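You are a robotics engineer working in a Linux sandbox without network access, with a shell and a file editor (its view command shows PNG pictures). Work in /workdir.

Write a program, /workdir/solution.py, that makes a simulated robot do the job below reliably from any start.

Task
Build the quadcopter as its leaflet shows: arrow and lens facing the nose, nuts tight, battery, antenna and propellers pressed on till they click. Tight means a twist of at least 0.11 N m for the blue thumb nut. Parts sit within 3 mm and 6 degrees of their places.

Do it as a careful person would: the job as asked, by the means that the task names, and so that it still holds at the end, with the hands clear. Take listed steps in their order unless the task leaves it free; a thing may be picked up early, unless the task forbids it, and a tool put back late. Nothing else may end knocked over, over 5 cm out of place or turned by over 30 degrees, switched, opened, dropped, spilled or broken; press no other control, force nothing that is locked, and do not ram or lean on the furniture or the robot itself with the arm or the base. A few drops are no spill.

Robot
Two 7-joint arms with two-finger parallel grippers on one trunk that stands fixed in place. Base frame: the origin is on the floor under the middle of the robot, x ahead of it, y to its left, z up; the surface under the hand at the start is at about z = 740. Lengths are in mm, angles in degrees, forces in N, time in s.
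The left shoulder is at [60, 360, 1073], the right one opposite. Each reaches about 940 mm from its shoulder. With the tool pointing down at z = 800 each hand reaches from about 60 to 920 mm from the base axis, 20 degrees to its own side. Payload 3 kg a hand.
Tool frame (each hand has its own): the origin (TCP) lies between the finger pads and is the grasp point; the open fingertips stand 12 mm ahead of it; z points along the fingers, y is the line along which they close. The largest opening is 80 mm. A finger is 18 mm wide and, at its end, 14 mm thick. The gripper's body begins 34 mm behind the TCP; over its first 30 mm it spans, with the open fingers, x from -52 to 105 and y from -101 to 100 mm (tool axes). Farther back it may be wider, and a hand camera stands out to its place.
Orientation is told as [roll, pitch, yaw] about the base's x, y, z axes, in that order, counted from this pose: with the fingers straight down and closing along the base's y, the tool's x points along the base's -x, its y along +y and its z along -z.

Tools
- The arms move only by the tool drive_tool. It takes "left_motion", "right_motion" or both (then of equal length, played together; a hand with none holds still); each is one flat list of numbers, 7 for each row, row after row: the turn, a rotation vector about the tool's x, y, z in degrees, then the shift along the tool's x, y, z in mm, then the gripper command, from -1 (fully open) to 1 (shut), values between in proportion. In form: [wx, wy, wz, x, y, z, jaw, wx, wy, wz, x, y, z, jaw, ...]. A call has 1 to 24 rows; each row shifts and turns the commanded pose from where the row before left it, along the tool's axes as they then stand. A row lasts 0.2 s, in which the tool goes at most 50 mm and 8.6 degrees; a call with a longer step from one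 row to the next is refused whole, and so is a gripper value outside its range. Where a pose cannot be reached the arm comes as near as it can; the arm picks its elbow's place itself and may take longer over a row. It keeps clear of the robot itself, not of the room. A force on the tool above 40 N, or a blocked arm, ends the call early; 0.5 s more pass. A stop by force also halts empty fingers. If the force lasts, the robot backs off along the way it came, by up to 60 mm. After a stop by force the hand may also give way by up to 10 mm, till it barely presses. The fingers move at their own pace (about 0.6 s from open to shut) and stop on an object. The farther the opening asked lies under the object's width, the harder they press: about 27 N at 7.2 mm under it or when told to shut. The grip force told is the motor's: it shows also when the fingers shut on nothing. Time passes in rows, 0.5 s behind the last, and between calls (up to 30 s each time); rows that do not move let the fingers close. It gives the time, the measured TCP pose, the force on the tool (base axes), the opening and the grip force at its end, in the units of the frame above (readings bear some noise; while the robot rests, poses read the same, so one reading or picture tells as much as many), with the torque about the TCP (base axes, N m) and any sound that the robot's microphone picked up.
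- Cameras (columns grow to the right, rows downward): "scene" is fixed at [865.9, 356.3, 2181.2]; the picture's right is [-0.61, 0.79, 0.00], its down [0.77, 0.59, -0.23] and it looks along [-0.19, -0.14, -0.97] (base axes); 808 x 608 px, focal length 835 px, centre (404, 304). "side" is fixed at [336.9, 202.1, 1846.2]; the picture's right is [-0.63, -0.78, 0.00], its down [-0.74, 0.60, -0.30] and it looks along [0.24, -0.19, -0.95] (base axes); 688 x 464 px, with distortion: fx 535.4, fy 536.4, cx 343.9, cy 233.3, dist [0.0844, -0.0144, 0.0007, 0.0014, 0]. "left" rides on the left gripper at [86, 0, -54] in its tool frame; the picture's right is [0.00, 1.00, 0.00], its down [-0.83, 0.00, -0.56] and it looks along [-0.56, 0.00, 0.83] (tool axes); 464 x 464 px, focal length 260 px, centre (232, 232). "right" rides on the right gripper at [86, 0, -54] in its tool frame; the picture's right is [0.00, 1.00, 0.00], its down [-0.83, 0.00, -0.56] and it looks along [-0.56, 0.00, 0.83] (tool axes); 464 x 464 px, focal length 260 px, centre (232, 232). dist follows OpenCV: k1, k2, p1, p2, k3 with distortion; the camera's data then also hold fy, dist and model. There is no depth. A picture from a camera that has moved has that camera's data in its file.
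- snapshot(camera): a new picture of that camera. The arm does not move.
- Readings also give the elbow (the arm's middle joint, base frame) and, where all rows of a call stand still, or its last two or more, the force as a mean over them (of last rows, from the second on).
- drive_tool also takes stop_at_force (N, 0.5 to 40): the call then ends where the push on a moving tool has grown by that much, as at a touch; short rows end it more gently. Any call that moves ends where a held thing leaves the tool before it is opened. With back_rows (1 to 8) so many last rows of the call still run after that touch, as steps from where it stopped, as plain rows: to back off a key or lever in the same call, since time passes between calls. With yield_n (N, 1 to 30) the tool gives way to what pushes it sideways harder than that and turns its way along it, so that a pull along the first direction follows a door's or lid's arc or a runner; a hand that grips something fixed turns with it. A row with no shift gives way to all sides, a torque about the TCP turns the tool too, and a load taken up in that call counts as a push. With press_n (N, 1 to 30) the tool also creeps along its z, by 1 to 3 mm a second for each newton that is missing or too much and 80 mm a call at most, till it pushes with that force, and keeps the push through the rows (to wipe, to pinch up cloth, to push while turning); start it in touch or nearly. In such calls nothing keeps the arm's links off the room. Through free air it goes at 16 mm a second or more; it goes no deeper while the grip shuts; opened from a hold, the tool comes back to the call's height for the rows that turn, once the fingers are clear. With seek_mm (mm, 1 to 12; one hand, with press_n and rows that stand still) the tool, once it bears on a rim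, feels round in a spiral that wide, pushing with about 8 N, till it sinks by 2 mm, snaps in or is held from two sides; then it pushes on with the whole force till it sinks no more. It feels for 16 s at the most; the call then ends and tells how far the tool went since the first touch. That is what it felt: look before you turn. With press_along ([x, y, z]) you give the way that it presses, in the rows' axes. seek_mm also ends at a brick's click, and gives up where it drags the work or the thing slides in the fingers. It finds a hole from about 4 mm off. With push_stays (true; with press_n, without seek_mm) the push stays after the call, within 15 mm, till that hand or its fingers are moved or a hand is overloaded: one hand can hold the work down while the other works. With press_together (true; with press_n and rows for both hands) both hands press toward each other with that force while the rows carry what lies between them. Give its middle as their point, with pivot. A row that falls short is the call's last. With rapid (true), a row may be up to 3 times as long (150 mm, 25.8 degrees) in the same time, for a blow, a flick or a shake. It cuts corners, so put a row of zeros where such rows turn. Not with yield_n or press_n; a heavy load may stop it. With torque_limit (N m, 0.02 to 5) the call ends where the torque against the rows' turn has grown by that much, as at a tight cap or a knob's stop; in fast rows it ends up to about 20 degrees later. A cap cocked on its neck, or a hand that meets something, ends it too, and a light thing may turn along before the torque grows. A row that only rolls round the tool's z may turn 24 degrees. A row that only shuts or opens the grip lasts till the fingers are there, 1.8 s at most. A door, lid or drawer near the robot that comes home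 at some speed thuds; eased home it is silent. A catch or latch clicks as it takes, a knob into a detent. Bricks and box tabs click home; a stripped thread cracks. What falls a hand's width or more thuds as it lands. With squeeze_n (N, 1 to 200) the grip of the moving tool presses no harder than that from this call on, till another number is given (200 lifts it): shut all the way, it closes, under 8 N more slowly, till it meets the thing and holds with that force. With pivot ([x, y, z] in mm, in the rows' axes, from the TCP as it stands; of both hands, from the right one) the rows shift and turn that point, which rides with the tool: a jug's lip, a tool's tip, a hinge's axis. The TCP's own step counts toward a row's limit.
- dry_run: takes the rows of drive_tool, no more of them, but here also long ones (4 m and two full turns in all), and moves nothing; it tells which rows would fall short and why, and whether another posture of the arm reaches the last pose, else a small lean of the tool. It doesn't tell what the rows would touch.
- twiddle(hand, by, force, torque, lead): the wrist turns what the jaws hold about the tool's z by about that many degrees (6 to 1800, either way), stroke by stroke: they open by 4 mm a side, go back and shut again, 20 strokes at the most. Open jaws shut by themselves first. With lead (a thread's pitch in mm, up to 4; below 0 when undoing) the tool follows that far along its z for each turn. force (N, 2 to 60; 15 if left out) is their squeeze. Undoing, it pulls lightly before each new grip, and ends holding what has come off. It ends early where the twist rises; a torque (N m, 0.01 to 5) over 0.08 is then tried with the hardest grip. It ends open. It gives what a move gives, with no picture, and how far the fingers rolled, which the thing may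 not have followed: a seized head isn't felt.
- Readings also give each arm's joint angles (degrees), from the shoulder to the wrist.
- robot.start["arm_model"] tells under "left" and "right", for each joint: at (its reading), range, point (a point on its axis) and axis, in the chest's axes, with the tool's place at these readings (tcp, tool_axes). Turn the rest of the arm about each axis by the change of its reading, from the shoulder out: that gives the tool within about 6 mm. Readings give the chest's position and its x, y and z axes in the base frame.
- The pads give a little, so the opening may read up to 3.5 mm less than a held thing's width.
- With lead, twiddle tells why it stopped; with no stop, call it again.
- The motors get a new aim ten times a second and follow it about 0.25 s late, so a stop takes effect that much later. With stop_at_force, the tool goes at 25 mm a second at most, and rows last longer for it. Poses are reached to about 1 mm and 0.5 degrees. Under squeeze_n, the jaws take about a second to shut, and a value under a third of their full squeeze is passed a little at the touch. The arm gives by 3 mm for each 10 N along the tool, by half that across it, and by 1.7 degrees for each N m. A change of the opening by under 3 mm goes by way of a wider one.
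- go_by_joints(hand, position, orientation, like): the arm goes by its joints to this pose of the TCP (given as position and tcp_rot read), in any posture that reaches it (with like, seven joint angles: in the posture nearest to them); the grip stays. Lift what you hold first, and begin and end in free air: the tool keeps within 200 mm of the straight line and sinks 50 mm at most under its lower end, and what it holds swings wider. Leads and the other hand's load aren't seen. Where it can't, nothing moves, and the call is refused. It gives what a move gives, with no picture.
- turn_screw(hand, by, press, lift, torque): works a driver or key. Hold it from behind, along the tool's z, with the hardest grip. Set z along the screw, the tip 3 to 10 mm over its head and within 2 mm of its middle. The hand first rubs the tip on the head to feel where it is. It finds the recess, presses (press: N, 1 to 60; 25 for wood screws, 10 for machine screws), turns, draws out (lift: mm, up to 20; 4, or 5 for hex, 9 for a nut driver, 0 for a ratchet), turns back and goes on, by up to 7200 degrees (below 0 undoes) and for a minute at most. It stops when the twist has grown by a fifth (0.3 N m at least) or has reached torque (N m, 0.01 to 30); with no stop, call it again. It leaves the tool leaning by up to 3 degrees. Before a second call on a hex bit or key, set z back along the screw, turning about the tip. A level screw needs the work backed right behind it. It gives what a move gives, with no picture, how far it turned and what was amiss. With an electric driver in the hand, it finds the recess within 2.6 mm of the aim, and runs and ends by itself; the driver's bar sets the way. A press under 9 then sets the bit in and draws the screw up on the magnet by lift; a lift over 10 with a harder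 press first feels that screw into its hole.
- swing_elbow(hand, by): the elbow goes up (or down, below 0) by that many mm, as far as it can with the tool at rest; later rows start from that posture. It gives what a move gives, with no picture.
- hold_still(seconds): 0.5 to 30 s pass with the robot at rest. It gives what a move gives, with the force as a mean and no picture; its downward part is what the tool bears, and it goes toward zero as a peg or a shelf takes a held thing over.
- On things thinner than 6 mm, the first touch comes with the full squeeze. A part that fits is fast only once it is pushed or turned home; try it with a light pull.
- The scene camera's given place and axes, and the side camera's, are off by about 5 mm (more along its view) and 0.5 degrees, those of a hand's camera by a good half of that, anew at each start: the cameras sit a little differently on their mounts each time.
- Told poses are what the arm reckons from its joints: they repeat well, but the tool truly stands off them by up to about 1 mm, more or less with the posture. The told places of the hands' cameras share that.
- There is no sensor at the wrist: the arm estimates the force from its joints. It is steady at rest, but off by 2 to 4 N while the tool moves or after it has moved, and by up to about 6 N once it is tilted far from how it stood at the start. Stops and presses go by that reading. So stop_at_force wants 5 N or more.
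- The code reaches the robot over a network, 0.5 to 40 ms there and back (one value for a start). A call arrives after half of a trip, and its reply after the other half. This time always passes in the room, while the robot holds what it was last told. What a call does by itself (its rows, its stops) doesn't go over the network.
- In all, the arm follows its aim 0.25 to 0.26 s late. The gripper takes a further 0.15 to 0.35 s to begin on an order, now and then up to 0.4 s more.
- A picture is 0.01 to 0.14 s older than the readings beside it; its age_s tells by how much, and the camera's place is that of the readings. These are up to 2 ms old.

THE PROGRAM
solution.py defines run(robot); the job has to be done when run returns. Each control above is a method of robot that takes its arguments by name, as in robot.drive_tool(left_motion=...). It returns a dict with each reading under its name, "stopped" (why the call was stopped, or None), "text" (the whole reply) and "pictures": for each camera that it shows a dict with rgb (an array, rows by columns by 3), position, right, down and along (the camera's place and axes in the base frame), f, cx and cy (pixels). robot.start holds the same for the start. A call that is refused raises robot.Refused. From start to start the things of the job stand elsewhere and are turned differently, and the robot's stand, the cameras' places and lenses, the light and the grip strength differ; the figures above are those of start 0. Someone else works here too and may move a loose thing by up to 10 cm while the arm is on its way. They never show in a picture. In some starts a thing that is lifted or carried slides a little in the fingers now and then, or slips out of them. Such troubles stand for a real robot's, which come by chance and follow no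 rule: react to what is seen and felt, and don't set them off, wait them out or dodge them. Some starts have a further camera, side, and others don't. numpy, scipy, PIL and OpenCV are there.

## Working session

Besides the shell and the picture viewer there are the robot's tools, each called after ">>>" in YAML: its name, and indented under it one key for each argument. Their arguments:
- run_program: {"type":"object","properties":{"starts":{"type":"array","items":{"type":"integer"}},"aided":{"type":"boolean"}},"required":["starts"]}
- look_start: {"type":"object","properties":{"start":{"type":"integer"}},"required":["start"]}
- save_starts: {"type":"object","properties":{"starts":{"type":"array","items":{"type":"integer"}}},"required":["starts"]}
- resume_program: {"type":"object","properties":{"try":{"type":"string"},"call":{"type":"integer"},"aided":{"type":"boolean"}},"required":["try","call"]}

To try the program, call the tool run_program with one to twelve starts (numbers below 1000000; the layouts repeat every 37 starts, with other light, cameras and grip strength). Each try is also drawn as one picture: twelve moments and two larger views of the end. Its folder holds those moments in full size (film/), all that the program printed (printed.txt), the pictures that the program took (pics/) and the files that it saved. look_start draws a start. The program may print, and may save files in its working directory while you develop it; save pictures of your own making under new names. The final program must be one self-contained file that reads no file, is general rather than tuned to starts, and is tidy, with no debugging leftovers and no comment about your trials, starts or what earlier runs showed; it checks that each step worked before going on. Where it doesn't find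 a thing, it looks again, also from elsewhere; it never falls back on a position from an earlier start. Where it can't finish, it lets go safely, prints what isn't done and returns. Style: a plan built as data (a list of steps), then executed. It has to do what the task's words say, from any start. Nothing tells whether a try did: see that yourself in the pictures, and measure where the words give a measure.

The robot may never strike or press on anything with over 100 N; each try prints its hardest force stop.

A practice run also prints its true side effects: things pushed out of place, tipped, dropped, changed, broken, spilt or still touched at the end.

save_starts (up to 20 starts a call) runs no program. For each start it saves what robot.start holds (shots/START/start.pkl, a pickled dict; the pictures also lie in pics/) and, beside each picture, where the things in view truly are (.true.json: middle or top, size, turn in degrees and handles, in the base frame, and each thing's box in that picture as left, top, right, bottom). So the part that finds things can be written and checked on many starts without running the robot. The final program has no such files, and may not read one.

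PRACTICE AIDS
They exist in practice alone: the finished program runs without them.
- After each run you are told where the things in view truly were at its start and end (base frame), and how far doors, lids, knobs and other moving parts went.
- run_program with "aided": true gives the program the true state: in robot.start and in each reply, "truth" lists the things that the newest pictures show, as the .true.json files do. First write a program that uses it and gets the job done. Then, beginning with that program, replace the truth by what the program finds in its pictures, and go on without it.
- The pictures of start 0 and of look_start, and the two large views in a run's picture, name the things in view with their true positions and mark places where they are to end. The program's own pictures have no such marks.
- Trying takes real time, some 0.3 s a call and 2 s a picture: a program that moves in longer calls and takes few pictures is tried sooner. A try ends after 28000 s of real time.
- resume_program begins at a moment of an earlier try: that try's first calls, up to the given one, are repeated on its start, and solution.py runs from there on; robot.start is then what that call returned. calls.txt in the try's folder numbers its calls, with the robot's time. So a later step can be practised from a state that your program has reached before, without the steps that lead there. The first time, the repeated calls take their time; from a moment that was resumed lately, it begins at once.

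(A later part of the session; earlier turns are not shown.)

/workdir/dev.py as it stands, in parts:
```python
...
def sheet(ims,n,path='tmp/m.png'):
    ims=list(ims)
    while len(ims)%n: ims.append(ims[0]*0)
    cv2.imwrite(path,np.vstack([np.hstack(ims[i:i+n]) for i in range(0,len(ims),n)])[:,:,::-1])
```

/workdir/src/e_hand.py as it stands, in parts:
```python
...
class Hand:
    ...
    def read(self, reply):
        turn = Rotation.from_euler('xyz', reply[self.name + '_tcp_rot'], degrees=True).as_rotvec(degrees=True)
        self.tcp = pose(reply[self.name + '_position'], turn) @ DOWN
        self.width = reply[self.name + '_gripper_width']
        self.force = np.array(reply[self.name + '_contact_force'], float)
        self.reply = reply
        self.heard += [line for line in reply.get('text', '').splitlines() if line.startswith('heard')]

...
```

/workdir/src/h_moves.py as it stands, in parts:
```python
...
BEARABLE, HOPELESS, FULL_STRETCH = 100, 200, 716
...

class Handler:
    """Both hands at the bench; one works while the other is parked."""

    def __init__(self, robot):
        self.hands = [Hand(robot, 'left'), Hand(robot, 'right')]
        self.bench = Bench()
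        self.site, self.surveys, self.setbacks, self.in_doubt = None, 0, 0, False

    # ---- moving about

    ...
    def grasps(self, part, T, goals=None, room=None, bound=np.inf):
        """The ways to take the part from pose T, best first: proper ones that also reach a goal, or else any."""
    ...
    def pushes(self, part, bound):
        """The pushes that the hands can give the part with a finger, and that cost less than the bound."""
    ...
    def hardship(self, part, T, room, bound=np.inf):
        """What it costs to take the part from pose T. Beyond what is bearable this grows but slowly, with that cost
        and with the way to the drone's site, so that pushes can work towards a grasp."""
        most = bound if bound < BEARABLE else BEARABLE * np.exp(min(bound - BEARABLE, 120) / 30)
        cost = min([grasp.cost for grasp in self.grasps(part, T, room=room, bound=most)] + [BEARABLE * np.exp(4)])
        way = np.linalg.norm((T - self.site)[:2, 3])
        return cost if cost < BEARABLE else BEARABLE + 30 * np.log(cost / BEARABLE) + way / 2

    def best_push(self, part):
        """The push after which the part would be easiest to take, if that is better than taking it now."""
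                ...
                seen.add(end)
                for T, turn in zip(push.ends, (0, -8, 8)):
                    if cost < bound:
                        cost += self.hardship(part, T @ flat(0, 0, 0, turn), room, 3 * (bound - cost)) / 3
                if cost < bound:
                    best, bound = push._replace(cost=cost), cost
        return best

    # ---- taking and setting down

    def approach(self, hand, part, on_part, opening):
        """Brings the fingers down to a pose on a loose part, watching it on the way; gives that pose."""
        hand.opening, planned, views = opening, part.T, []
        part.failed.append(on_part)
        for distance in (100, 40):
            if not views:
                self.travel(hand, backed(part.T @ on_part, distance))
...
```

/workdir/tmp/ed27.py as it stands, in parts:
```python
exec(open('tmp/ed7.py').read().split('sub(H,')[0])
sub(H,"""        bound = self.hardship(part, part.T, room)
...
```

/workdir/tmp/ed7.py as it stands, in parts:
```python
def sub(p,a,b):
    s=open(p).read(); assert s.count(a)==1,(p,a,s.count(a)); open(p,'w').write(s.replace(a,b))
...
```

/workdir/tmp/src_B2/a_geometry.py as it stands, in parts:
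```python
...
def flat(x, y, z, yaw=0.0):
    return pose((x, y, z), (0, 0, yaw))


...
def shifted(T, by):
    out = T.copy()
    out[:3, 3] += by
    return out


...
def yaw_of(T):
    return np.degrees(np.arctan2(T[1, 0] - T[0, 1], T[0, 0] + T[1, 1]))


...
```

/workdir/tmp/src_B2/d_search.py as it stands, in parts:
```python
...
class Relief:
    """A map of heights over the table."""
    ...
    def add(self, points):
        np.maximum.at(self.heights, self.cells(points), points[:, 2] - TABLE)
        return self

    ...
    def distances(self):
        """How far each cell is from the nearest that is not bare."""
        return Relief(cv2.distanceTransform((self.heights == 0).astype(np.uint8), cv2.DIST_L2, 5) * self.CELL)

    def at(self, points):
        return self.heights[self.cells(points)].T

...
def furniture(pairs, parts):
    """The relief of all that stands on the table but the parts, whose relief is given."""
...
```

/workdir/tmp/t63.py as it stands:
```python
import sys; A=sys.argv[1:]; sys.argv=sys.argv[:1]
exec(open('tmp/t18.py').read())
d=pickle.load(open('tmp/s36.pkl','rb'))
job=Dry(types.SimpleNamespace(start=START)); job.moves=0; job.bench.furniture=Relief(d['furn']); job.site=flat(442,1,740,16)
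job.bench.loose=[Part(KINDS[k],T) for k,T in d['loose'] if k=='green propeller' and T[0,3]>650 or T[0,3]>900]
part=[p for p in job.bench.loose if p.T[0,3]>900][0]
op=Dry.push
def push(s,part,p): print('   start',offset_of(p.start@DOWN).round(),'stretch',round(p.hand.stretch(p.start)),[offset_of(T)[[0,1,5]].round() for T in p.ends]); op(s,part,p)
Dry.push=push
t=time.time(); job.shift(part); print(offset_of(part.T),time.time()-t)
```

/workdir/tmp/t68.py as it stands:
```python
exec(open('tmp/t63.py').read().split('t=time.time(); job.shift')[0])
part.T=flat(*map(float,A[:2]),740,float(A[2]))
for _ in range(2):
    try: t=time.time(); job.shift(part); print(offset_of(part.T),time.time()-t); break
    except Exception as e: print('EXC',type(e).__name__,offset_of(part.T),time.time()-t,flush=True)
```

```bash
cd /workdir && diff tmp/src_B/h_moves.py src/h_moves.py; diff -rq tmp/src_B src
```

```text
7c7
< HOPELESS = 200
---
> BEARABLE, HOPELESS, FULL_STRETCH = 100, 200, 716
105,106c105,108
<     """Poses and openings at which the side of a finger stands next to the part, and the way that it then faces."""
<     for yaw, pitch in itertools.product(range(0, 360, 10), (0, 15, -15, 30, -30, 38, 45)):
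---
>     """Ways to stand a finger next to the part: the pose, the opening, the way that it then faces, and a cost.
> 
>     It faces the part with its flat side or, to rake it towards the robot, with its narrow one."""
>     for yaw, pitch in itertools.product(range(0, 360, 10), (0, 15, -15, 30, -30, 38, 45, 50)):
109c111
<         axes = flat(*part.T[:2, 3], TABLE, yaw)
---
>         axes, slant = flat(*part.T[:2, 3], TABLE, yaw), np.radians(pitch)
110a113
>         sheared = x + (z - 6) * np.tan(slant)
112,113c115,116
<             band = np.abs(x - along + (z - 6) * np.tan(np.radians(pitch))) < 14 / np.cos(np.radians(pitch))
<             for opening, face in ((0, 14), (80, -40), (80, 54)) * bool(band.any()):
---
>             band = np.abs(sheared - along) < 14 / np.cos(slant)
>             for opening, face in ((0, 14), (80, -40), (80, 54)) * bool(band.any() and pitch < 50):
115c118,124
<                 yield axes @ shifted(T, (along, aside, 0)), opening, sense * axes[:3, 1]
---
>                 yield axes @ shifted(T, (along, aside, 0)), opening, sense * axes[:3, 1], 0
>         sense = -np.sign(axes[0, 0])
>         for across in np.linspace(y.min(), y.max(), 9)[1:-1] if abs(axes[0, 0]) > 0.6 else ():
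>             for opening, finger in ((0, 0), (40, 27), (40, -27), (80, 47), (80, -47)):
>                 band = np.abs(np.abs(y - across + finger) - opening / 2 - 7) < 12
>                 along = sense * ((sense * sheared[band]).min(initial=99) - 9 / np.cos(slant) - 6)
>                 yield axes @ shifted(T, (along, across - finger, 0)), opening, sense * axes[:3, 0], 12
369c378
<         stretch = np.interp(hand.stretch(G), (600, 690, 710), (0, 2, 9))
---
>         stretch = np.interp(hand.stretch(G), (600, 690, 710, FULL_STRETCH), (0, 2, 9, 30))
381c390
<             if not (hand.reaches(G) and hand.reaches(backed(G, 100))):
---
>             if not (hand.reaches(G, FULL_STRETCH) and hand.reaches(backed(G, 100))):
401c410
<         """The pushes that the hands can give the part with the side of a finger, and that cost less than the bound."""
---
>         """The pushes that the hands can give the part with a finger, and that cost less than the bound."""
403c412
<         for (G, opening, way), hand in itertools.product(beside(part), self.hands):
---
>         for (G, opening, way, effort), hand in itertools.product(beside(part), self.hands):
405c414
<             if hand.reaches(G) and hand.reaches(approach[-1]):
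---
>             if effort < bound and hand.reaches(G, FULL_STRETCH) and hand.reaches(approach[-1]):
407c416
<                         + 8 * part.failures(inv(part.T) @ G))
---
>                         + 8 * part.failures(inv(part.T) @ G) + effort)
413c422
<         for length in (20, 35, 50, 75):
---
>         for length in (20, 35, 50, 75, 110):
417c426
<                        if push.hand.reaches(shifted(push.start, push.way))
---
>                        if push.hand.reaches(shifted(push.start, push.way), FULL_STRETCH)
421,422c430,439
<     def best_push(self, part, bound):
<         """The push after which the part would be easiest to take, if both together cost less than the bound."""
---
>     def hardship(self, part, T, room, bound=np.inf):
>         """What it costs to take the part from pose T. Beyond what is bearable this grows but slowly, with that cost
>         and with the way to the drone's site, so that pushes can work towards a grasp."""
>         most = bound if bound < BEARABLE else BEARABLE * np.exp(min(bound - BEARABLE, 120) / 30)
>         cost = min([grasp.cost for grasp in self.grasps(part, T, room=room, bound=most)] + [BEARABLE * np.exp(4)])
>         way = np.linalg.norm((T - self.site)[:2, 3])
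>         return cost if cost < BEARABLE else BEARABLE + 30 * np.log(cost / BEARABLE) + way / 2
> 
>     def best_push(self, part):
>         """The push after which the part would be easiest to take, if that is better than taking it now."""
424c441,443
<         for push in sorted(self.pushes(part, bound - 8), key=lambda push: push.cost):
---
>         bound = self.hardship(part, part.T, room)
>         weight = 1 if bound < BEARABLE else 0.2
>         for push in sorted(self.pushes(part, min(bound - 8, BEARABLE)), key=lambda push: push.cost):
427c446
<             cost = push.cost + 4 + max(away / 20, away / 2 * (part.T[0, 3] > 800))
---
>             cost = weight * push.cost + 4 + max(away / 20, away / 2 * (part.T[0, 3] > 800))
435,437c454
<                         most = min(3 * (bound - cost), HOPELESS)
<                         after = self.grasps(part, T @ flat(0, 0, 0, turn), room=room, bound=most)
<                         cost += min([grasp.cost for grasp in after] + [HOPELESS]) / 3
---
>                         cost += self.hardship(part, T @ flat(0, 0, 0, turn), room, 3 * (bound - cost)) / 3
469c486
<         """Pushes a part with the side of a finger, and looks where it has come to lie."""
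---
>         """Pushes a part with a finger, and looks where it has come to lie."""
595c612
<             push = tries_left and awkward and self.best_push(part, cost)
---
>             push = tries_left and awkward and self.best_push(part)
Files tmp/src_B/e_hand.py and src/e_hand.py differ
Files tmp/src_B/h_moves.py and src/h_moves.py differ
```

```bash
cd /workdir && cat > tmp/ed28.py <<'EOF'
exec(open('tmp/ed7.py').read().split('sub(H,')[0])
s=open(H).read()
a=s.index("    def hardship(self"); b=s.index("    # ---- taking and setting down")
s=s[:a]+'''    def best_push(self, part, bound):
        """The push after which the part would be easiest to take, if both together cost less than the bound."""
        room, best, seen = self.bench.room(part), None, set()
        for push in sorted(self.pushes(part, min(bound - 8, BEARABLE)), key=lambda push: push.cost):
            end = tuple(np.rint(np.r_[push.ends[0][:2, 3] / 20, yaw_of(push.ends[0]) % part.kind.period / 15]))
            away = max(T[0, 3] for T in push.ends) - part.T[0, 3]
            cost = push.cost + 4 + max(away / 20, away / 2 * (part.T[0, 3] > 800))
            if end not in seen and cost < bound and unhindered(push, room):
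                seen.add(end)
                for T, turn in zip(push.ends, (0, -8, 8)):
                    if cost < bound:
                        most = min(3 * (bound - cost), HOPELESS)
                        after = self.grasps(part, T @ flat(0, 0, 0, turn), room=room, bound=most)
                        cost += min([grasp.cost for grasp in after] + [HOPELESS]) / 3
                if cost < bound:
                    best, bound = push._replace(cost=cost), cost
        return best

    def first_of_two_pushes(self, part):
        """For a part that no single push frees: the push after which another could bring it nearest to a shoulder."""
        def remoteness(T):
            return min(np.linalg.norm(T[:2, 3] - hand.shoulder[:2]) for hand in self.hands)

        def outlook(push):
            return np.mean([remoteness(T) for T in push.ends]) + push.cost / 8
        room, lying, firsts = self.bench.room(part), part.T, {}
        for push in sorted(self.pushes(part, BEARABLE), key=outlook):
            turn = round(yaw_of(push.ends[0]) % part.kind.period / 25)
            if turn not in firsts and unhindered(push, room):
                firsts[turn] = push
        best, bound = None, remoteness(lying)
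        for push in firsts.values():
            part.T = push.ends[0]
            seconds = (second for second in sorted(self.pushes(part, 50), key=outlook) if unhindered(second, room))
            cost = outlook(next(seconds, push)) + push.cost / 8
            if cost < bound:
                best, bound = push, cost
        part.T = lying
        return best

'''+s[b:]
open(H,'w').write(s)
sub(H,"(20, 35, 50, 75, 110)","(20, 35, 50, 75)")
sub(H,"""            push = tries_left and awkward and self.best_push(part)
""","""            push = tries_left and awkward and (self.best_push(part, cost)
                                               or cost == HOPELESS and self.first_of_two_pushes(part))
""")
sub(H,"""class Handler:
""",'''def unhindered(push, room):
    """Whether the hand comes no deeper into things on a push's way than it is at its start."""
    depth = room.depth([shifted(push.start, share * push.way) for share in (0, 0.3, 0.65, 1)], push.opening)
    return depth.max() < depth[0] + 0.5


class Handler:
''')
EOF
python tmp/ed28.py; (timeout 130 python -u tmp/t68.py 938 -294 55 > tmp/o1.txt 2>&1 &) ; timeout 130 python -u tmp/t68.py 939 -302 103; cat tmp/o1.txt
```

```text
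   start [ 919. -413.  755.  -62.   11.  149.] stretch 694 [array([ 929., -274.,  131.]), array([ 929., -275.,  132.]), array([ 929., -274.,  130.])]
    push orange propeller [ 939. -302.] cost 7 lean 45 open 80 [17. 47.  0.] [29.  4.  0.  0.  0. 28.]
   start [ 933. -375.  755.  -69.    0.  166.] stretch 705 [array([ 924., -266.,  151.]), array([ 924., -266.,  152.]), array([ 922., -263.,  151.])]
    push orange propeller [ 929. -274.] cost 9 lean 44 open 80 [ 0. 35.  0.] [10. -2.  0.  0.  0. 20.]
EXC AttributeError [ 923.78 -265.82  740.      0.      0.    150.74] 82.4369592666626
EXC AttributeError [ 923.78 -265.82  740.      0.      0.    150.74] 23.20070171356201
   start [ 945. -356.  755.  -65.    6.  158.] stretch 716 [array([ 911., -318.,   25.]), array([ 931., -300.,   31.]), array([ 917., -312.,   28.])]
    push orange propeller [ 938. -294.] cost 151 lean 44 open 80 [-68. -32.   0.] [-35.   9.   0.   0.   0. -30.]
    down orange propeller [ 620. -120.] depth 0.0 True lean 44 [ 0.61  0.35 -0.71]
[ 620. -120.  740.    0.    0.   30.] 14.55226731300354
```

```bash
cd /workdir && cat > tmp/ed29.py <<'EOF'
exec(open('tmp/ed7.py').read().split('sub(H,')[0])
sub(H,'''        """For a part that no single push frees: the push after which another could bring it nearest to a shoulder."""
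        def remoteness(T):
            return min(np.linalg.norm(T[:2, 3] - hand.shoulder[:2]) for hand in self.hands)
''','''        """For a part that no single push frees: the push after which another could bring it most into the open."""
        def remoteness(T):
            to_shoulder = min(np.linalg.norm(T[:2, 3] - hand.shoulder[:2]) for hand in self.hands)
            return to_shoulder - min(to_tall.at(T[None, :2, 3])[0], 110)
''')
sub(H,"""        room, lying, firsts = self.bench.room(part), part.T, {}
""","""        to_tall = Relief(self.bench.furniture.heights > 35).distances()
        room, lying, firsts = self.bench.room(part), part.T, {}
""")
EOF
python tmp/ed29.py; (timeout 130 python -u tmp/t68.py 937 -288 42 > tmp/o1.txt 2>&1 &) ; timeout 130 python -u tmp/t68.py 939 -302 103; cat tmp/o1.txt
```

```text
   start [ 933. -332.  755.   58.   16. -140.] stretch 710 [array([ 937., -285.,   51.]), array([ 937., -290.,   47.]), array([ 936., -285.,   49.])]
    push orange propeller [ 939. -302.] cost 87 lean 44 open 80 [-68.  32.   0.] [ 17.  -1.   0.   0.   0. -52.]
   start [ 903. -370.  756.   -8.  -29.  -29.] stretch 697 [array([ 929., -294.,   34.]), array([ 929., -294.,   34.]), array([ 929., -294.,   34.])]
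    push orange propeller [ 937. -285.] cost 170 lean 30 open 80 [-35.  -3.   0.] [-11.   1.   0.   0.   0. -17.]
   start [ 898. -291.  756.   13.  -28.   49.] stretch 707 [array([ 905., -297.,   -4.]), array([ 924., -293.,    3.]), array([ 903., -298.,   -3.])]
    push orange propeller [ 929. -294.] cost 77 lean 30 open 80 [-75.   7.   0.] [-22.  10.   0.   0.   0. -38.]
    take orange propeller [ 905. -297.] right cost 45.0 depth 0.6 stretch 702 lean 30 skew 59 open 65 [0. 0.] 5
[ 620. -100.  740.    0.    0.   60.] 61.403016328811646
   start [ 884. -306.  756.   13.  -28.   49.] stretch 694 [array([ 930., -293.,   23.]), array([ 936., -288.,   31.]), array([ 928., -295.,   22.])]
    push orange propeller [ 937. -288.] cost 173 lean 30 open 80 [-50.   4.   0.] [ -9.   1.   0.   0.   0. -19.]
    take orange propeller [ 940. -318.] right cost 43.0 depth 0.0 stretch 709 lean 44 skew 0 open 80 [ -0. -27.] 155
    down orange propeller [ 620. -120.] depth 0.0 True lean 44 [ 0.61  0.35 -0.71]
[ 620. -120.  740.    0.    0.   30.] 22.011709928512573
```

```bash
cd /workdir && (timeout 60 python tmp/t18.py 11 > tmp/o1.txt 2>&1 &) ; timeout 60 python tmp/t18.py 3 7; python final.py && cp solution.py tmp/final_C.py && rm -rf tmp/src_C && cp -r src tmp/src_C; python -m pyflakes solution.py 2>&1 | head; grep -n "note(\|open(\|pickle" solution.py | head; wc -l solution.py; sleep 5; cat tmp/o1.txt
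```

```text
3 17
    push green propeller [ 812. -271.] cost 12 lean 15 open 80 [-13. -48.   0.] [ 3.  3.  0.  0.  0. 39.]
    site [390.  10.] moves 3 cpu 39
7 17
    take canopy [898. 198.] left cost 13.3 depth 0.0 stretch 702 lean 30 skew 0 open 79 [0. 0.] 11
    site [470. -50.] moves 7 cpu 12
undefined []
unused ['explore', 'run', '_', 'screw', 'lay_out', 'tighten', 'lay', 'inspect', '__init__']
attrs unused set()
local explore ['step']
local inspect ['step']
2150 lines; over 130: 0 over 120: 0 max 120
python3.13: No module named pyflakes
2150 solution.py
11 17
    push flight controller [914. 428.] cost 15 lean 30 open 80 [-35.  35.   0.] [ -4.  28.   0.   0.   0. -35.]
    take camera [ 917. -178.] right cost 43.9 depth 0.0 stretch 706 lean 45 skew 29 open 48 [ 0. -2.] 158
    down camera [640. 120.] depth 0.0 True lean 45 [ 0.55  0.46 -0.7 ]
    site [450.   0.] moves 8 cpu 50
```

>>> run_program:
  starts: [73,74,75,76,77,78]

```text
start 73: the program ran to its end; ended at 1097 s after 631 calls; force stops 0; side effects: none; picture: runs/048_start73/film.png
truly, at the start (base frame, mm): carbon frame middle [502.0, -10.0, 766.0], turned 94.0 degrees; red motor arm middle [378.0, 127.0, 760.0], turned -49.0 degrees; silver motor arm middle [598.0, 124.0, 760.0], turned 104.0 degrees; red motor arm middle [621.0, 416.0, 760.0], turned 118.0 degrees; silver motor arm middle [524.0, 251.0, 760.0], turned 9.0 degrees; green power board middle [719.0, 219.0, 748.0], turned -67.0 degrees; blue flight controller middle [747.0, 409.0, 744.0], turned 82.0 degrees; white camera middle [741.0, 14.0, 754.0], turned -108.0 degrees; green canopy middle [781.0, 329.0, 750.0], turned 113.0 degrees; orange propeller middle [936.0, -302.0, 745.0], turned -167.0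 degrees; green propeller middle [530.0, -229.0, 745.0], turned -112.0 degrees; orange propeller middle [393.0, -396.0, 745.0], turned 83.0 degrees; green propeller middle [702.0, -218.0, 745.0], turned -113.0 degrees; blue thumb nut middle [705.0, -73.0, 746.0], turned 62.0 degrees; blue thumb nut middle [680.0, -148.0, 746.0], turned -154.0 degrees; yellow banded battery middle [651.0, -4.0, 753.0], turned -72.0 degrees
truly, at the end (base frame, mm): carbon frame middle [441.0, 0.0, 766.0], turned 106.0 degrees; red motor arm middle [505.0, -35.0, 760.0], turned -27.0 degrees; silver motor arm middle [404.0, -65.0, 760.0], turned -119.0 degrees; red motor arm middle [374.0, 35.0, 760.0], turned 153.0 degrees; silver motor arm middle [474.0, 66.0, 760.0], turned 63.0 degrees; green power board middle [439.0, -1.0, 760.0], turned 106.0 degrees; blue flight controller middle [440.0, -1.0, 764.0], turned 106.0 degrees; white camera middle [511.0, 21.0, 758.0], turned 107.0 degrees; green canopy middle [439.0, -1.0, 770.0], turned -74.0 degrees; orange propeller middle [333.0, 55.0, 777.0], turned -27.0 degrees; green propeller middle [495.0, 106.0, 777.0], turned 63.0 degrees; orange propeller middle [546.0, -56.0, 777.0], turned 153.0 degrees; green propeller middle [382.0, -105.0, 777.0], turned 61.0 degrees; blue thumb nut middle [482.0, 12.0, 781.0], turned 46.0 degrees; blue thumb nut middle [397.0, -12.0, 781.0], turned 118.0 degrees; yellow banded battery middle [439.0, -1.0, 788.0], turned -74.0 degrees
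Setback: the silver arm is not where it was
The quadcopter is built.

start 74: the program ran to its end; ended at 1115 s after 715 calls; force stops 0; side effects: none; picture: runs/048_start74/film.png
truly, at the start (base frame, mm): carbon frame middle [550.0, 80.0, 766.0], turned -85.0 degrees; red motor arm middle [882.0, 426.0, 760.0], turned -61.0 degrees; silver motor arm middle [611.0, 459.0, 760.0], turned -99.0 degrees; red motor arm middle [519.0, 437.0, 760.0], turned -63.0 degrees; silver motor arm middle [664.0, 279.0, 760.0], turned -180.0 degrees; green power board middle [562.0, 209.0, 748.0], turned 96.0 degrees; blue flight controller middle [753.0, 209.0, 744.0], turned -144.0 degrees; white camera middle [782.0, -195.0, 754.0], turned -84.0 degrees; green canopy middle [767.0, 361.0, 750.0], turned 92.0 degrees; orange propeller middle [561.0, -33.0, 745.0], turned 114.0 degrees; green propeller middle [681.0, -193.0, 745.0], turned 96.0 degrees; orange propeller middle [405.0, -227.0, 745.0], turned -2.0 degrees; green propeller middle [511.0, -305.0, 745.0], turned -115.0 degrees; blue thumb nut middle [817.0, -276.0, 746.0], turned 93.0 degrees; blue thumb nut middle [571.0, -169.0, 746.0], turned -147.0 degrees; yellow banded battery middle [668.0, -71.0, 753.0], turned 40.0 degrees
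truly, at the end (base frame, mm): carbon frame middle [491.0, 108.0, 766.0], turned -74.0 degrees; red motor arm middle [557.0, 73.0, 760.0], turned -28.0 degrees; silver motor arm middle [530.0, 173.0, 760.0], turned 59.0 degrees; red motor arm middle [427.0, 145.0, 760.0], turned 152.0 degrees; silver motor arm middle [457.0, 44.0, 760.0], turned -117.0 degrees; green power board middle [492.0, 109.0, 760.0], turned -74.0 degrees; blue flight controller middle [492.0, 109.0, 764.0], turned -74.0 degrees; white camera middle [420.0, 89.0, 758.0], turned -75.0 degrees; green canopy middle [492.0, 110.0, 770.0], turned -74.0 degrees; orange propeller middle [387.0, 166.0, 777.0], turned 152.0 degrees; green propeller middle [436.0, 3.0, 777.0], turned -118.0 degrees; orange propeller middle [597.0, 52.0, 777.0], turned -19.0 degrees; green propeller middle [553.0, 213.0, 777.0], turned 59.0 degrees; blue thumb nut middle [535.0, 121.0, 781.0], turned -36.0 degrees; blue thumb nut middle [450.0, 97.0, 781.0], turned 156.0 degrees; yellow banded battery middle [492.0, 110.0, 788.0], turned -75.0 degrees
Setback: the left hand was stopped on its way: stopped in row 8 (left hand): the held thing left the tool; the commanded pose is now the measured one
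Setback: the canopy is not where it was
The quadcopter is built.

start 75: the program ran to its end; ended at 1090 s after 674 calls; force stops 1, the hardest at 40 N; side effects: none; picture: runs/048_start75/film.png
truly, at the start (base frame, mm): carbon frame middle [719.0, 160.0, 766.0], turned -70.0 degrees; red motor arm middle [779.0, 279.0, 760.0], turned -19.0 degrees; silver motor arm middle [588.0, 396.0, 760.0], turned 9.0 degrees; red motor arm middle [583.0, 453.0, 760.0], turned -2.0 degrees; silver motor arm middle [568.0, 280.0, 760.0], turned -90.0 degrees; green power board middle [735.0, 402.0, 748.0], turned 19.0 degrees; blue flight controller middle [842.0, 460.0, 744.0], turned -119.0 degrees; white camera middle [745.0, -186.0, 754.0], turned 150.0 degrees; green canopy middle [737.0, 537.0, 750.0], turned -106.0 degrees; orange propeller middle [616.0, -78.0, 745.0], turned -74.0 degrees; green propeller middle [685.0, 53.0, 745.0], turned 91.0 degrees; orange propeller middle [898.0, -267.0, 745.0], turned 58.0 degrees; green propeller middle [604.0, -15.0, 745.0], turned -90.0 degrees; blue thumb nut middle [802.0, 34.0, 746.0], turned -177.0 degrees; blue thumb nut middle [670.0, -202.0, 746.0], turned 147.0 degrees; yellow banded battery middle [774.0, -98.0, 753.0], turned 110.0 degrees
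truly, at the end (base frame, mm): carbon frame middle [549.0, 158.0, 766.0], turned -105.0 degrees; red motor arm middle [589.0, 93.0, 760.0], turned -59.0 degrees; silver motor arm middle [615.0, 194.0, 760.0], turned 29.0 degrees; red motor arm middle [512.0, 221.0, 760.0], turned 122.0 degrees; silver motor arm middle [487.0, 118.0, 760.0], turned -148.0 degrees; green power board middle [551.0, 158.0, 760.0], turned 75.0 degrees; blue flight controller middle [551.0, 158.0, 764.0], turned -104.0 degrees; white camera middle [479.0, 176.0, 758.0], turned -105.0 degrees; green canopy middle [551.0, 157.0, 770.0], turned -105.0 degrees; orange propeller middle [488.0, 259.0, 777.0], turned 122.0 degrees; green propeller middle [449.0, 94.0, 777.0], turned 32.0 degrees; orange propeller middle [612.0, 54.0, 777.0], turned -59.0 degrees; green propeller middle [655.0, 216.0, 777.0], turned -151.0 degrees; blue thumb nut middle [508.0, 168.0, 781.0], turned 56.0 degrees; blue thumb nut middle [593.0, 146.0, 781.0], turned 24.0 degrees; yellow banded battery middle [551.0, 157.0, 788.0], turned -104.0 degrees
The quadcopter is built.

start 76: the program ran to its end; ended at 1097 s after 679 calls; force stops 0; side effects: none; picture: runs/048_start76/film.png
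truly, at the start (base frame, mm): carbon frame middle [664.0, -32.0, 766.0], turned -168.0 degrees; red motor arm middle [706.0, 441.0, 760.0], turned -178.0 degrees; silver motor arm middle [461.0, 152.0, 760.0], turned 139.0 degrees; red motor arm middle [518.0, 386.0, 760.0], turned -19.0 degrees; silver motor arm middle [644.0, 304.0, 760.0], turned 1.0 degrees; green power board middle [590.0, 119.0, 748.0], turned 82.0 degrees; blue flight controller middle [492.0, 243.0, 744.0], turned -172.0 degrees; white camera middle [485.0, -20.0, 754.0], turned -48.0 degrees; green canopy middle [844.0, 347.0, 750.0], turned 137.0 degrees; orange propeller middle [517.0, 49.0, 745.0], turned 89.0 degrees; green propeller middle [638.0, -190.0, 745.0], turned 73.0 degrees; orange propeller middle [498.0, -125.0, 745.0], turned 115.0 degrees; green propeller middle [565.0, -318.0, 745.0], turned -38.0 degrees; blue thumb nut middle [460.0, -366.0, 746.0], turned 142.0 degrees; blue thumb nut middle [666.0, -259.0, 746.0], turned -101.0 degrees; yellow banded battery middle [785.0, -299.0, 753.0], turned 34.0 degrees
truly, at the end (base frame, mm): carbon frame middle [370.0, 11.0, 766.0], turned -162.0 degrees; red motor arm middle [337.0, -58.0, 760.0], turned -116.0 degrees; silver motor arm middle [304.0, 42.0, 760.0], turned 154.0 degrees; red motor arm middle [404.0, 75.0, 760.0], turned 64.0 degrees; silver motor arm middle [436.0, -26.0, 760.0], turned -28.0 degrees; green power board middle [370.0, 9.0, 760.0], turned 17.0 degrees; blue flight controller middle [370.0, 9.0, 764.0], turned -162.0 degrees; white camera middle [348.0, 80.0, 758.0], turned -162.0 degrees; green canopy middle [370.0, 9.0, 770.0], turned -163.0 degrees; orange propeller middle [423.0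, 116.0, 777.0], turned 73.0 degrees; green propeller middle [263.0, 62.0, 777.0], turned 154.0 degrees; orange propeller middle [317.0, -98.0, 777.0], turned -116.0 degrees; green propeller middle [476.0, -47.0, 777.0], turned -34.0 degrees; blue thumb nut middle [357.0, 51.0, 781.0], turned 112.0 degrees; blue thumb nut middle [384.0, -33.0, 781.0], turned 142.0 degrees; yellow banded battery middle [370.0, 9.0, 788.0], turned 18.0 degrees
Setback: the left hand was stopped on its way: stopped in row 7 (left hand): the held thing left the tool; the commanded pose is now the measured one
The quadcopter is built.

start 77: the program ran to its end; ended at 1092 s after 669 calls; force stops 0; side effects: none; picture: runs/048_start77/film.png
truly, at the start (base frame, mm): carbon frame middle [658.0, -29.0, 766.0], turned 167.0 degrees; red motor arm middle [579.0, 191.0, 760.0], turned -102.0 degrees; silver motor arm middle [364.0, 62.0, 760.0], turned 66.0 degrees; red motor arm middle [432.0, 304.0, 760.0], turned -85.0 degrees; silver motor arm middle [509.0, 74.0, 760.0], turned -176.0 degrees; green power board middle [784.0, 353.0, 748.0], turned -113.0 degrees; blue flight controller middle [578.0, 336.0, 744.0], turned 118.0 degrees; white camera middle [780.0, -343.0, 754.0], turned -30.0 degrees; green canopy middle [668.0, 189.0, 750.0], turned -18.0 degrees; orange propeller middle [528.0, -253.0, 745.0], turned -116.0 degrees; green propeller middle [554.0, -105.0, 745.0], turned 15.0 degrees; orange propeller middle [478.0, -144.0, 745.0], turned -154.0 degrees; green propeller middle [812.0, -273.0, 745.0], turned -109.0 degrees; blue thumb nut middle [662.0, -183.0, 746.0], turned -148.0 degrees; blue thumb nut middle [742.0, -401.0, 746.0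], turned -160.0 degrees; yellow banded battery middle [417.0, -322.0, 753.0], turned -107.0 degrees
truly, at the end (base frame, mm): carbon frame middle [399.0, -2.0, 766.0], turned -154.0 degrees; red motor arm middle [376.0, -74.0, 760.0], turned -107.0 degrees; silver motor arm middle [470.0, -28.0, 760.0], turned -19.0 degrees; red motor arm middle [423.0, 67.0, 760.0], turned 72.0 degrees; silver motor arm middle [329.0, 20.0, 760.0], turned 163.0 degrees; green power board middle [400.0, -3.0, 760.0], turned -154.0 degrees; blue flight controller middle [400.0, -3.0, 764.0], turned -154.0 degrees; white camera middle [367.0, 64.0, 758.0], turned -154.0 degrees; green canopy middle [400.0, -3.0, 770.0], turned 26.0 degrees; orange propeller middle [363.0, -117.0, 777.0], turned 73.0 degrees; green propeller middle [285.0, 33.0, 777.0], turned -17.0 degrees; orange propeller middle [438.0, 110.0, 777.0], turned -108.0 degrees; green propeller middle [513.0, -43.0, 777.0], turned 161.0 degrees; blue thumb nut middle [381.0, 36.0, 781.0], turned -158.0 degrees; blue thumb nut middle [419.0, -43.0, 781.0], turned 8.0 degrees; yellow banded battery middle [400.0, -3.0, 788.0], turned 26.0 degrees
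Setback: the red arm is not where it was
The quadcopter is built.

start 78: the program ran to its end; ended at 1219 s after 713 calls; force stops 0; side effects: none; picture: runs/048_start78/film.png
truly, at the start (base frame, mm): carbon frame middle [591.0, -10.0, 766.0], turned 118.0 degrees; red motor arm middle [698.0, 148.0, 760.0], turned 51.0 degrees; silver motor arm middle [604.0, 253.0, 760.0], turned -3.0 degrees; red motor arm middle [733.0, 294.0, 760.0], turned 69.0 degrees; silver motor arm middle [934.0, 278.0, 760.0], turned -134.0 degrees; green power board middle [841.0, 16.0, 748.0], turned -119.0 degrees; blue flight controller middle [829.0, 116.0, 744.0], turned 8.0 degrees; white camera middle [645.0, -215.0, 754.0], turned 154.0 degrees; green canopy middle [861.0, 403.0, 750.0], turned -93.0 degrees; orange propeller middle [844.0, -487.0, 745.0], turned -84.0 degrees; green propeller middle [816.0, -177.0, 745.0], turned 116.0 degrees; orange propeller middle [640.0, -355.0, 745.0], turned -72.0 degrees; green propeller middle [702.0, -454.0, 745.0], turned -86.0 degrees; blue thumb nut middle [808.0, -282.0, 746.0], turned 61.0 degrees; blue thumb nut middle [723.0, -192.0, 746.0], turned -89.0 degrees; yellow banded battery middle [611.0, -138.0, 753.0], turned 4.0 degrees
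truly, at the end (base frame, mm): carbon frame middle [570.0, 49.0, 766.0], turned -152.0 degrees; red motor arm middle [592.0, 119.0, 760.0], turned 74.0 degrees; silver motor arm middle [499.0, 68.0, 760.0], turned 165.0 degrees; red motor arm middle [550.0, -24.0, 760.0], turned -106.0 degrees; silver motor arm middle [642.0, 25.0, 760.0], turned -17.0 degrees; green power board middle [571.0, 48.0, 760.0], turned -152.0 degrees; blue flight controller middle [571.0, 47.0, 764.0], turned -152.0 degrees; white camera middle [536.0, 114.0, 758.0], turned -152.0 degrees; green canopy middle [571.0, 48.0, 770.0], turned -152.0 degrees; orange propeller middle [538.0, -67.0, 777.0], turned 74.0 degrees; green propeller middle [455.0, 80.0, 777.0], turned 165.0 degrees; orange propeller middle [605.0, 163.0, 777.0], turned 74.0 degrees; green propeller middle [685.0, 12.0, 777.0], turned -12.0 degrees; blue thumb nut middle [591.0, 9.0, 781.0], turned -31.0 degrees; blue thumb nut middle [550.0, 87.0, 781.0], turned -109.0 degrees; yellow banded battery middle [571.0, 48.0, 788.0], turned 28.0 degrees
Setback: the red arm is not where it was
The quadcopter is built.
```

```bash
cd /workdir; ls runs/048_start75/film | head -20; head -5 runs/048_start75/calls.txt | cut -c1-250; grep -n -i "force\b.*above\|40 N\|stopped" runs/048_start75/calls.txt | cut -c1-260 | head -20; ls runs/048_start75/pics | tail -8
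```

```text
00_0s.png
01_37s.png
02_111s.png
03_145s.png
04_210s.png
05_261s.png
06_363s.png
07_451s.png
08_624s.png
09_775s.png
10_1014s.png
11_1090s.png
1 1.2 s drive_tool
2 2.7 s drive_tool
3 2.8 s snapshot
4 2.8 s snapshot
5 4.2 s drive_tool
715_left.json
715_left.png
719_left.json
719_left.png
721_left.json
721_left.png
723_left.json
723_left.png
```

View /workdir/runs/048_start75/film.png

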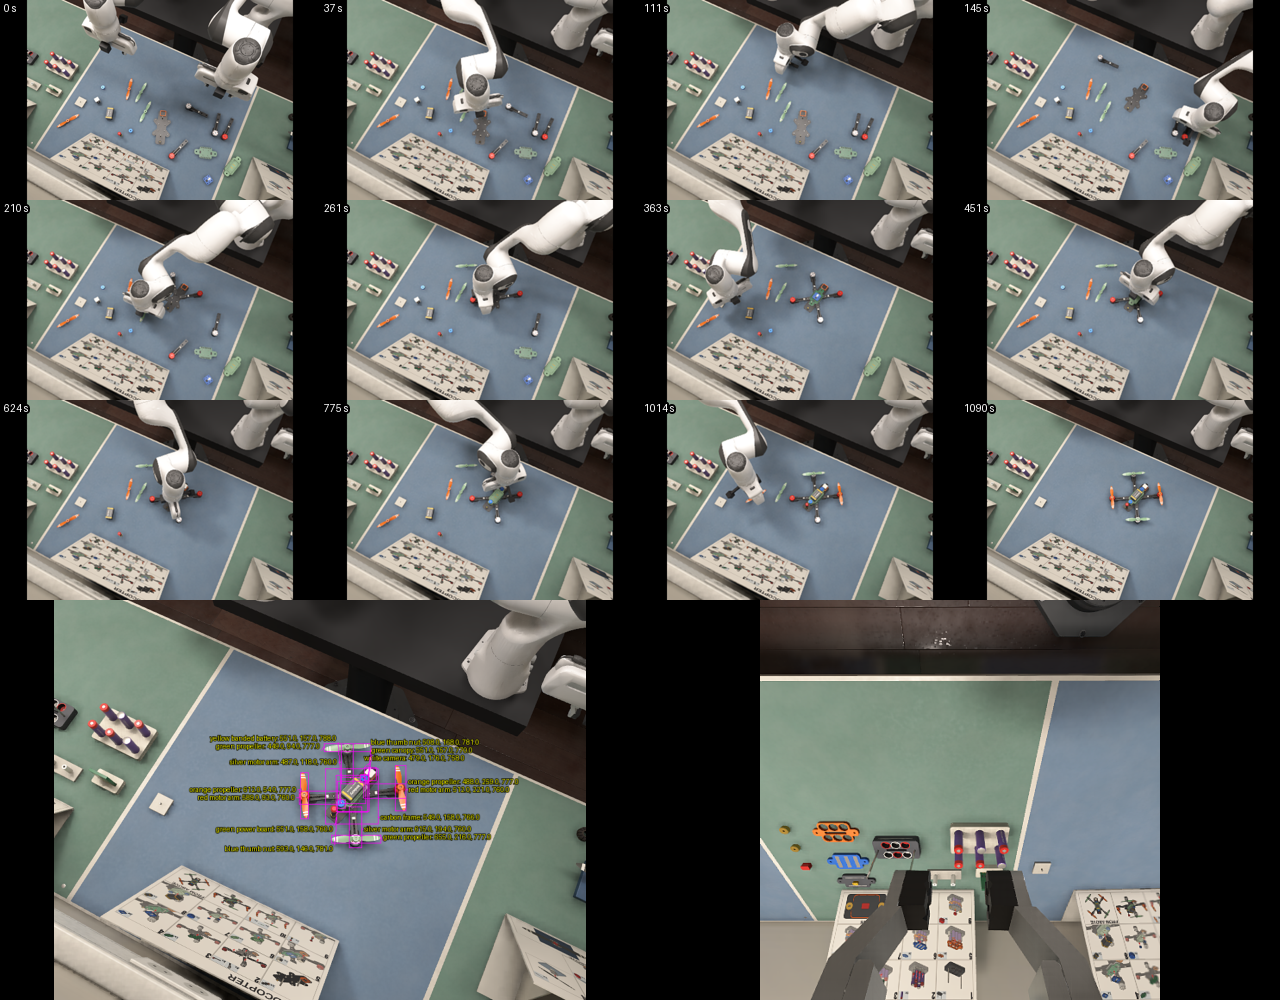

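```bash
cd /workdir && awk '{$1="";$2="";$3="";print}' runs/048_start75/calls.txt | sort | uniq -c; cat runs/048_start75/printed.txt; cat > tmp/t70.py <<'EOF'
import glob,cv2,numpy as np
runs=['045_start32','045_start33','045_start34','045_start35','045_start68']+[f'048_start{n}' for n in range(73,79)]
tiles=[]
for r in runs:
    fs=sorted(glob.glob(f'runs/{r}/pics/*_left.png')+glob.glob(f'runs/{r}/pics/*_right.png'),key=lambda f:int(f.split('/')[-1].split('_')[0]))
    im=cv2.imread(fs[-2]); im=cv2.resize(im[0:400,32:432],(400,400)); cv2.putText(im,r[4:],(4,18),0,0.6,(0,255,255),2); tiles.append(im)
tiles.append(np.zeros_like(tiles[0]))
cv2.imwrite('tmp/sheet.png',np.vstack([np.hstack(tiles[i:i+4]) for i in range(0,12,4)]))
EOF
python tmp/t70.py; sed -n 110,256p src/i_job.py
```

```text
    495    drive_tool
      1    go_by_joints
    178    snapshot
The quadcopter is built.
            if np.abs(offset_of(inv(base.T @ place) @ hand.tcp)).max() > 3:
                self.travel(hand, base.T @ place, 40)
            view = self.look(hand)
            supports = self.sight_drone([view])
            if supports:
                return view, supports
            drone = self.bench.drone()
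            if any(self.find_near(drone, views) for views in self.views_of(hand, drone.T[:3, 3])):
                self.bench.move_drone(drone.T)
        raise Setback('the drone is not to be found')

    # ---- putting parts on

    def line_up(self, hand, goal):
        """Brings the held part to the goal from above, making up for the arm's own small miss."""
        aim = wanted = goal @ inv(hand.in_hand)
        for attempt in range(5):
            hand.go(raised(aim, 5), aim, step=3)
            miss = apply(inv(goal) @ hand.tcp @ hand.in_hand, hand.held.kind.holes) - hand.held.kind.holes
            note('line', offset_of(inv(goal) @ hand.tcp @ hand.in_hand))
            if np.linalg.norm(miss[:, :2], axis=1).max() < 0.3 + 0.05 * attempt:
                break
            aim = aim @ pose(*np.split(offset_of(inv(hand.tcp) @ wanted) * (1 if attempt == 0 else 0.7), 2))

    def lower(self, hand, goal):
        """Lowers the held part to a little beyond the goal, or till it bears."""
        start, total = hand.aim, (hand.tcp @ hand.in_hand - goal)[2, 3] + 2
        depths = np.r_[np.arange(1, min(7, total)), np.arange(7, total - 8, 3), np.arange(max(total - 8, 7), total)]
        hand.drive([raised(start, -depth) for depth in (*depths, total, total)], stop_at_force=9)
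        note('lower', offset_of(inv(goal) @ hand.tcp @ hand.in_hand), hand.force, bool(hand.reply['stopped']), hand.heard)

    def insert(self, step, short):
        """Fetches the step's part and lowers it till it is at most `short` over its seat; gives the hand."""
        kind, base = KINDS[step.kind], self.bench.built[step.base]
        part = self.loose_part(kind, base.T @ step.seat)
        if part.kind is not kind:
            self.stand_up(self.fetch(part)[0])
        self.make_room(part, base.T @ step.seat)
        hand, index = self.fetch(part, [base.T @ step.seat @ twin for twin in kind.twins])
        seat = step.seat @ kind.twins[index]
        for aside in ((0, 0), (0, 0), (0.8, 0), (-0.8, 0), (0, 0.8), (0, -0.8)):
            first, _ = self.view_drone(hand, base, raised(seat, kind.entry + 38) @ inv(hand.in_hand))
            hand.go(raised(base.T @ seat, kind.entry + 5) @ inv(hand.in_hand), step=8)
            if not self.sight_drone([first, self.look(hand)]):
                continue
            goal, hand.heard = base.T @ seat, []
            self.line_up(hand, goal @ pose((*aside, kind.entry + 2.5)))
            for _ in range(3):
                self.lower(hand, goal)
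                if not short < (hand.tcp @ hand.in_hand - goal)[2, 3] < kind.entry - 1:
                    break
            self.look(hand)
            if (part.T - goal)[2, 3] < short:
                return hand
            hand.go(raised(hand.aim, (goal - part.T)[2, 3] + kind.entry + 8), step=5)
        part.failed.append(inv(hand.in_hand))
        raise Blocked(f'the {step.name} does not go on')

    def leave(self, hand, step):
        """Lets go of the part and checks that it sits right; one that has been made fast need not show as clearly."""
        part, base = self.let_go(hand), self.bench.built[step.base]
        part.T, part.base, part.seat = base.T @ step.seat, base, step.seat
        self.bench.loose.remove(part)
        self.bench.built[step.name] = part
        for turn in (0, -60 * np.sign(hand.spin(hand.aim))):
            support = self.view_drone(hand, base, inv(base.T) @ hand.aim @ flat(0, 0, 0, -turn))[1][step.name]
            note('RESULT', step.name, part.misfit, support.mean(), len(support))
            if sits(part, support, 0.4 if step.action == 'lay' else 0.15):
                return
        self.bench.loose.append(self.bench.built.pop(step.name))
        raise Setback(f'the {step.name} does not sit right')

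    def lay(self, step):
        self.leave(self.insert(step, 2), step)

    def click(self, step):
        hand = self.insert(step, 3.5)
        for _ in range(5):
            if not snapped(hand):
                hand.go(raised(hand.aim, -1.2), step=1)
                note('press', offset_of(inv(self.bench.built[step.base].T @ step.seat) @ hand.tcp @ hand.in_hand), hand.force, hand.heard)
        if not snapped(hand):
            hand.go(raised(hand.aim, hand.held.kind.entry + 12), step=4)
            raise Setback(f'the {step.name} does not click')
        self.leave(hand, step)

    def screw(self, step):
        """Runs a nut down to just over its seat; drawn tight alone, it would tip the canopy."""
        hand = self.insert(step, 6)
        left = RUN_DOWN
        while True:
            stroke = min(left, hand.spin(hand.aim) + 140)
            hand.roll(stroke)
            left -= stroke
            if left < 1:
                break
            hand.set_jaws(27)
            hand.roll(hand.spin(hand.aim) - 140)
            hand.go(hand.aim @ pose((0, 0, stroke * PITCH / 360)), still=0)
            hand.set_jaws(0)
        self.leave(hand, step)

    def wring(self, hand, nut):
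        """Gives a nut one stroke with the hardest grip; tells how far it went before the fingers slipped on it.

        The fingers bear down on it, which keeps the drone from turning along; once they slip, they slide down."""
        hand.opening, yaw = 27, hand.bearing(nut.T[:3, 3]) - 45 * hand.side + 130
        self.view_drone(hand, nut, inv(nut.T) @ tool(*nut.T[:2, 3], nut.T[2, 3] + 55, yaw))
        grip = tool(*nut.T[:2, 3], nut.T[2, 3] + 20.3, yaw)
        hand.go(raised(grip, 8), step=12, still=0)
        hand.go(grip, step=3)
        hand.go(shifted(grip, (grip - hand.tcp)[:3, 3]))
        hand.set_jaws(0)
        hand.go(raised(hand.aim, -2.5))
        gripped, height, angle = hand.width > 15, hand.tcp[2, 3], 0
        note('loaded', nut.misfit, offset_of(inv(nut.T) @ hand.tcp @ DOWN), hand.force, hand.width, hand.reply[hand.name + '_gripper_force'])
        while gripped and angle < 240:
            hand.roll(60, step=10)
            note('turned', angle, height - hand.tcp[2, 3] - (angle + 60) * PITCH / 360, hand.force, hand.heard)
            if height - hand.tcp[2, 3] > (angle + 60) * PITCH / 360 + 0.5:
                break
            angle += 60
        hand.set_jaws(27)
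        hand.go(raised(hand.aim, 37), step=12)
        if not gripped:
            raise Setback('the fingers missed the nut')
        return angle

    def tighten(self, step):
        """Turns a nut on till the hardest grip slips on it at once, which takes about 0.15 N m."""
        nut = self.bench.built[step.name]
        hand = self.nearest_hand(nut.T)
        if not any(self.wring(hand, nut) == 0 and nut.misfit[2] < 0.8 for _ in range(6)):
            raise Setback(f'the {step.name} does not come tight')

    def inspect(self, step):
        """Looks at the whole drone from two sides; a part that has come off is pressed on anew."""
        pressed = {earlier.name: earlier for earlier in PLAN if earlier.action == 'click'}
        for name, earlier in pressed.items():
            if name not in self.bench.built:
                self.click(earlier)
        frame, hand = self.bench.built['frame'], self.nearest_hand(self.site)
        views = [self.view_drone(hand, frame, inv(frame.T) @ self.lookout(hand, frame.T[:3, 3], 150, turn))[0]
                 for turn in (0, 90 * hand.side)]
        supports = self.sight_drone(views) or {}
        amiss = [name for name, part in self.bench.built.items()
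                 if part.base and len(supports.get(name, ())) > 30 and not sits(part, supports[name], 0.2)]
```

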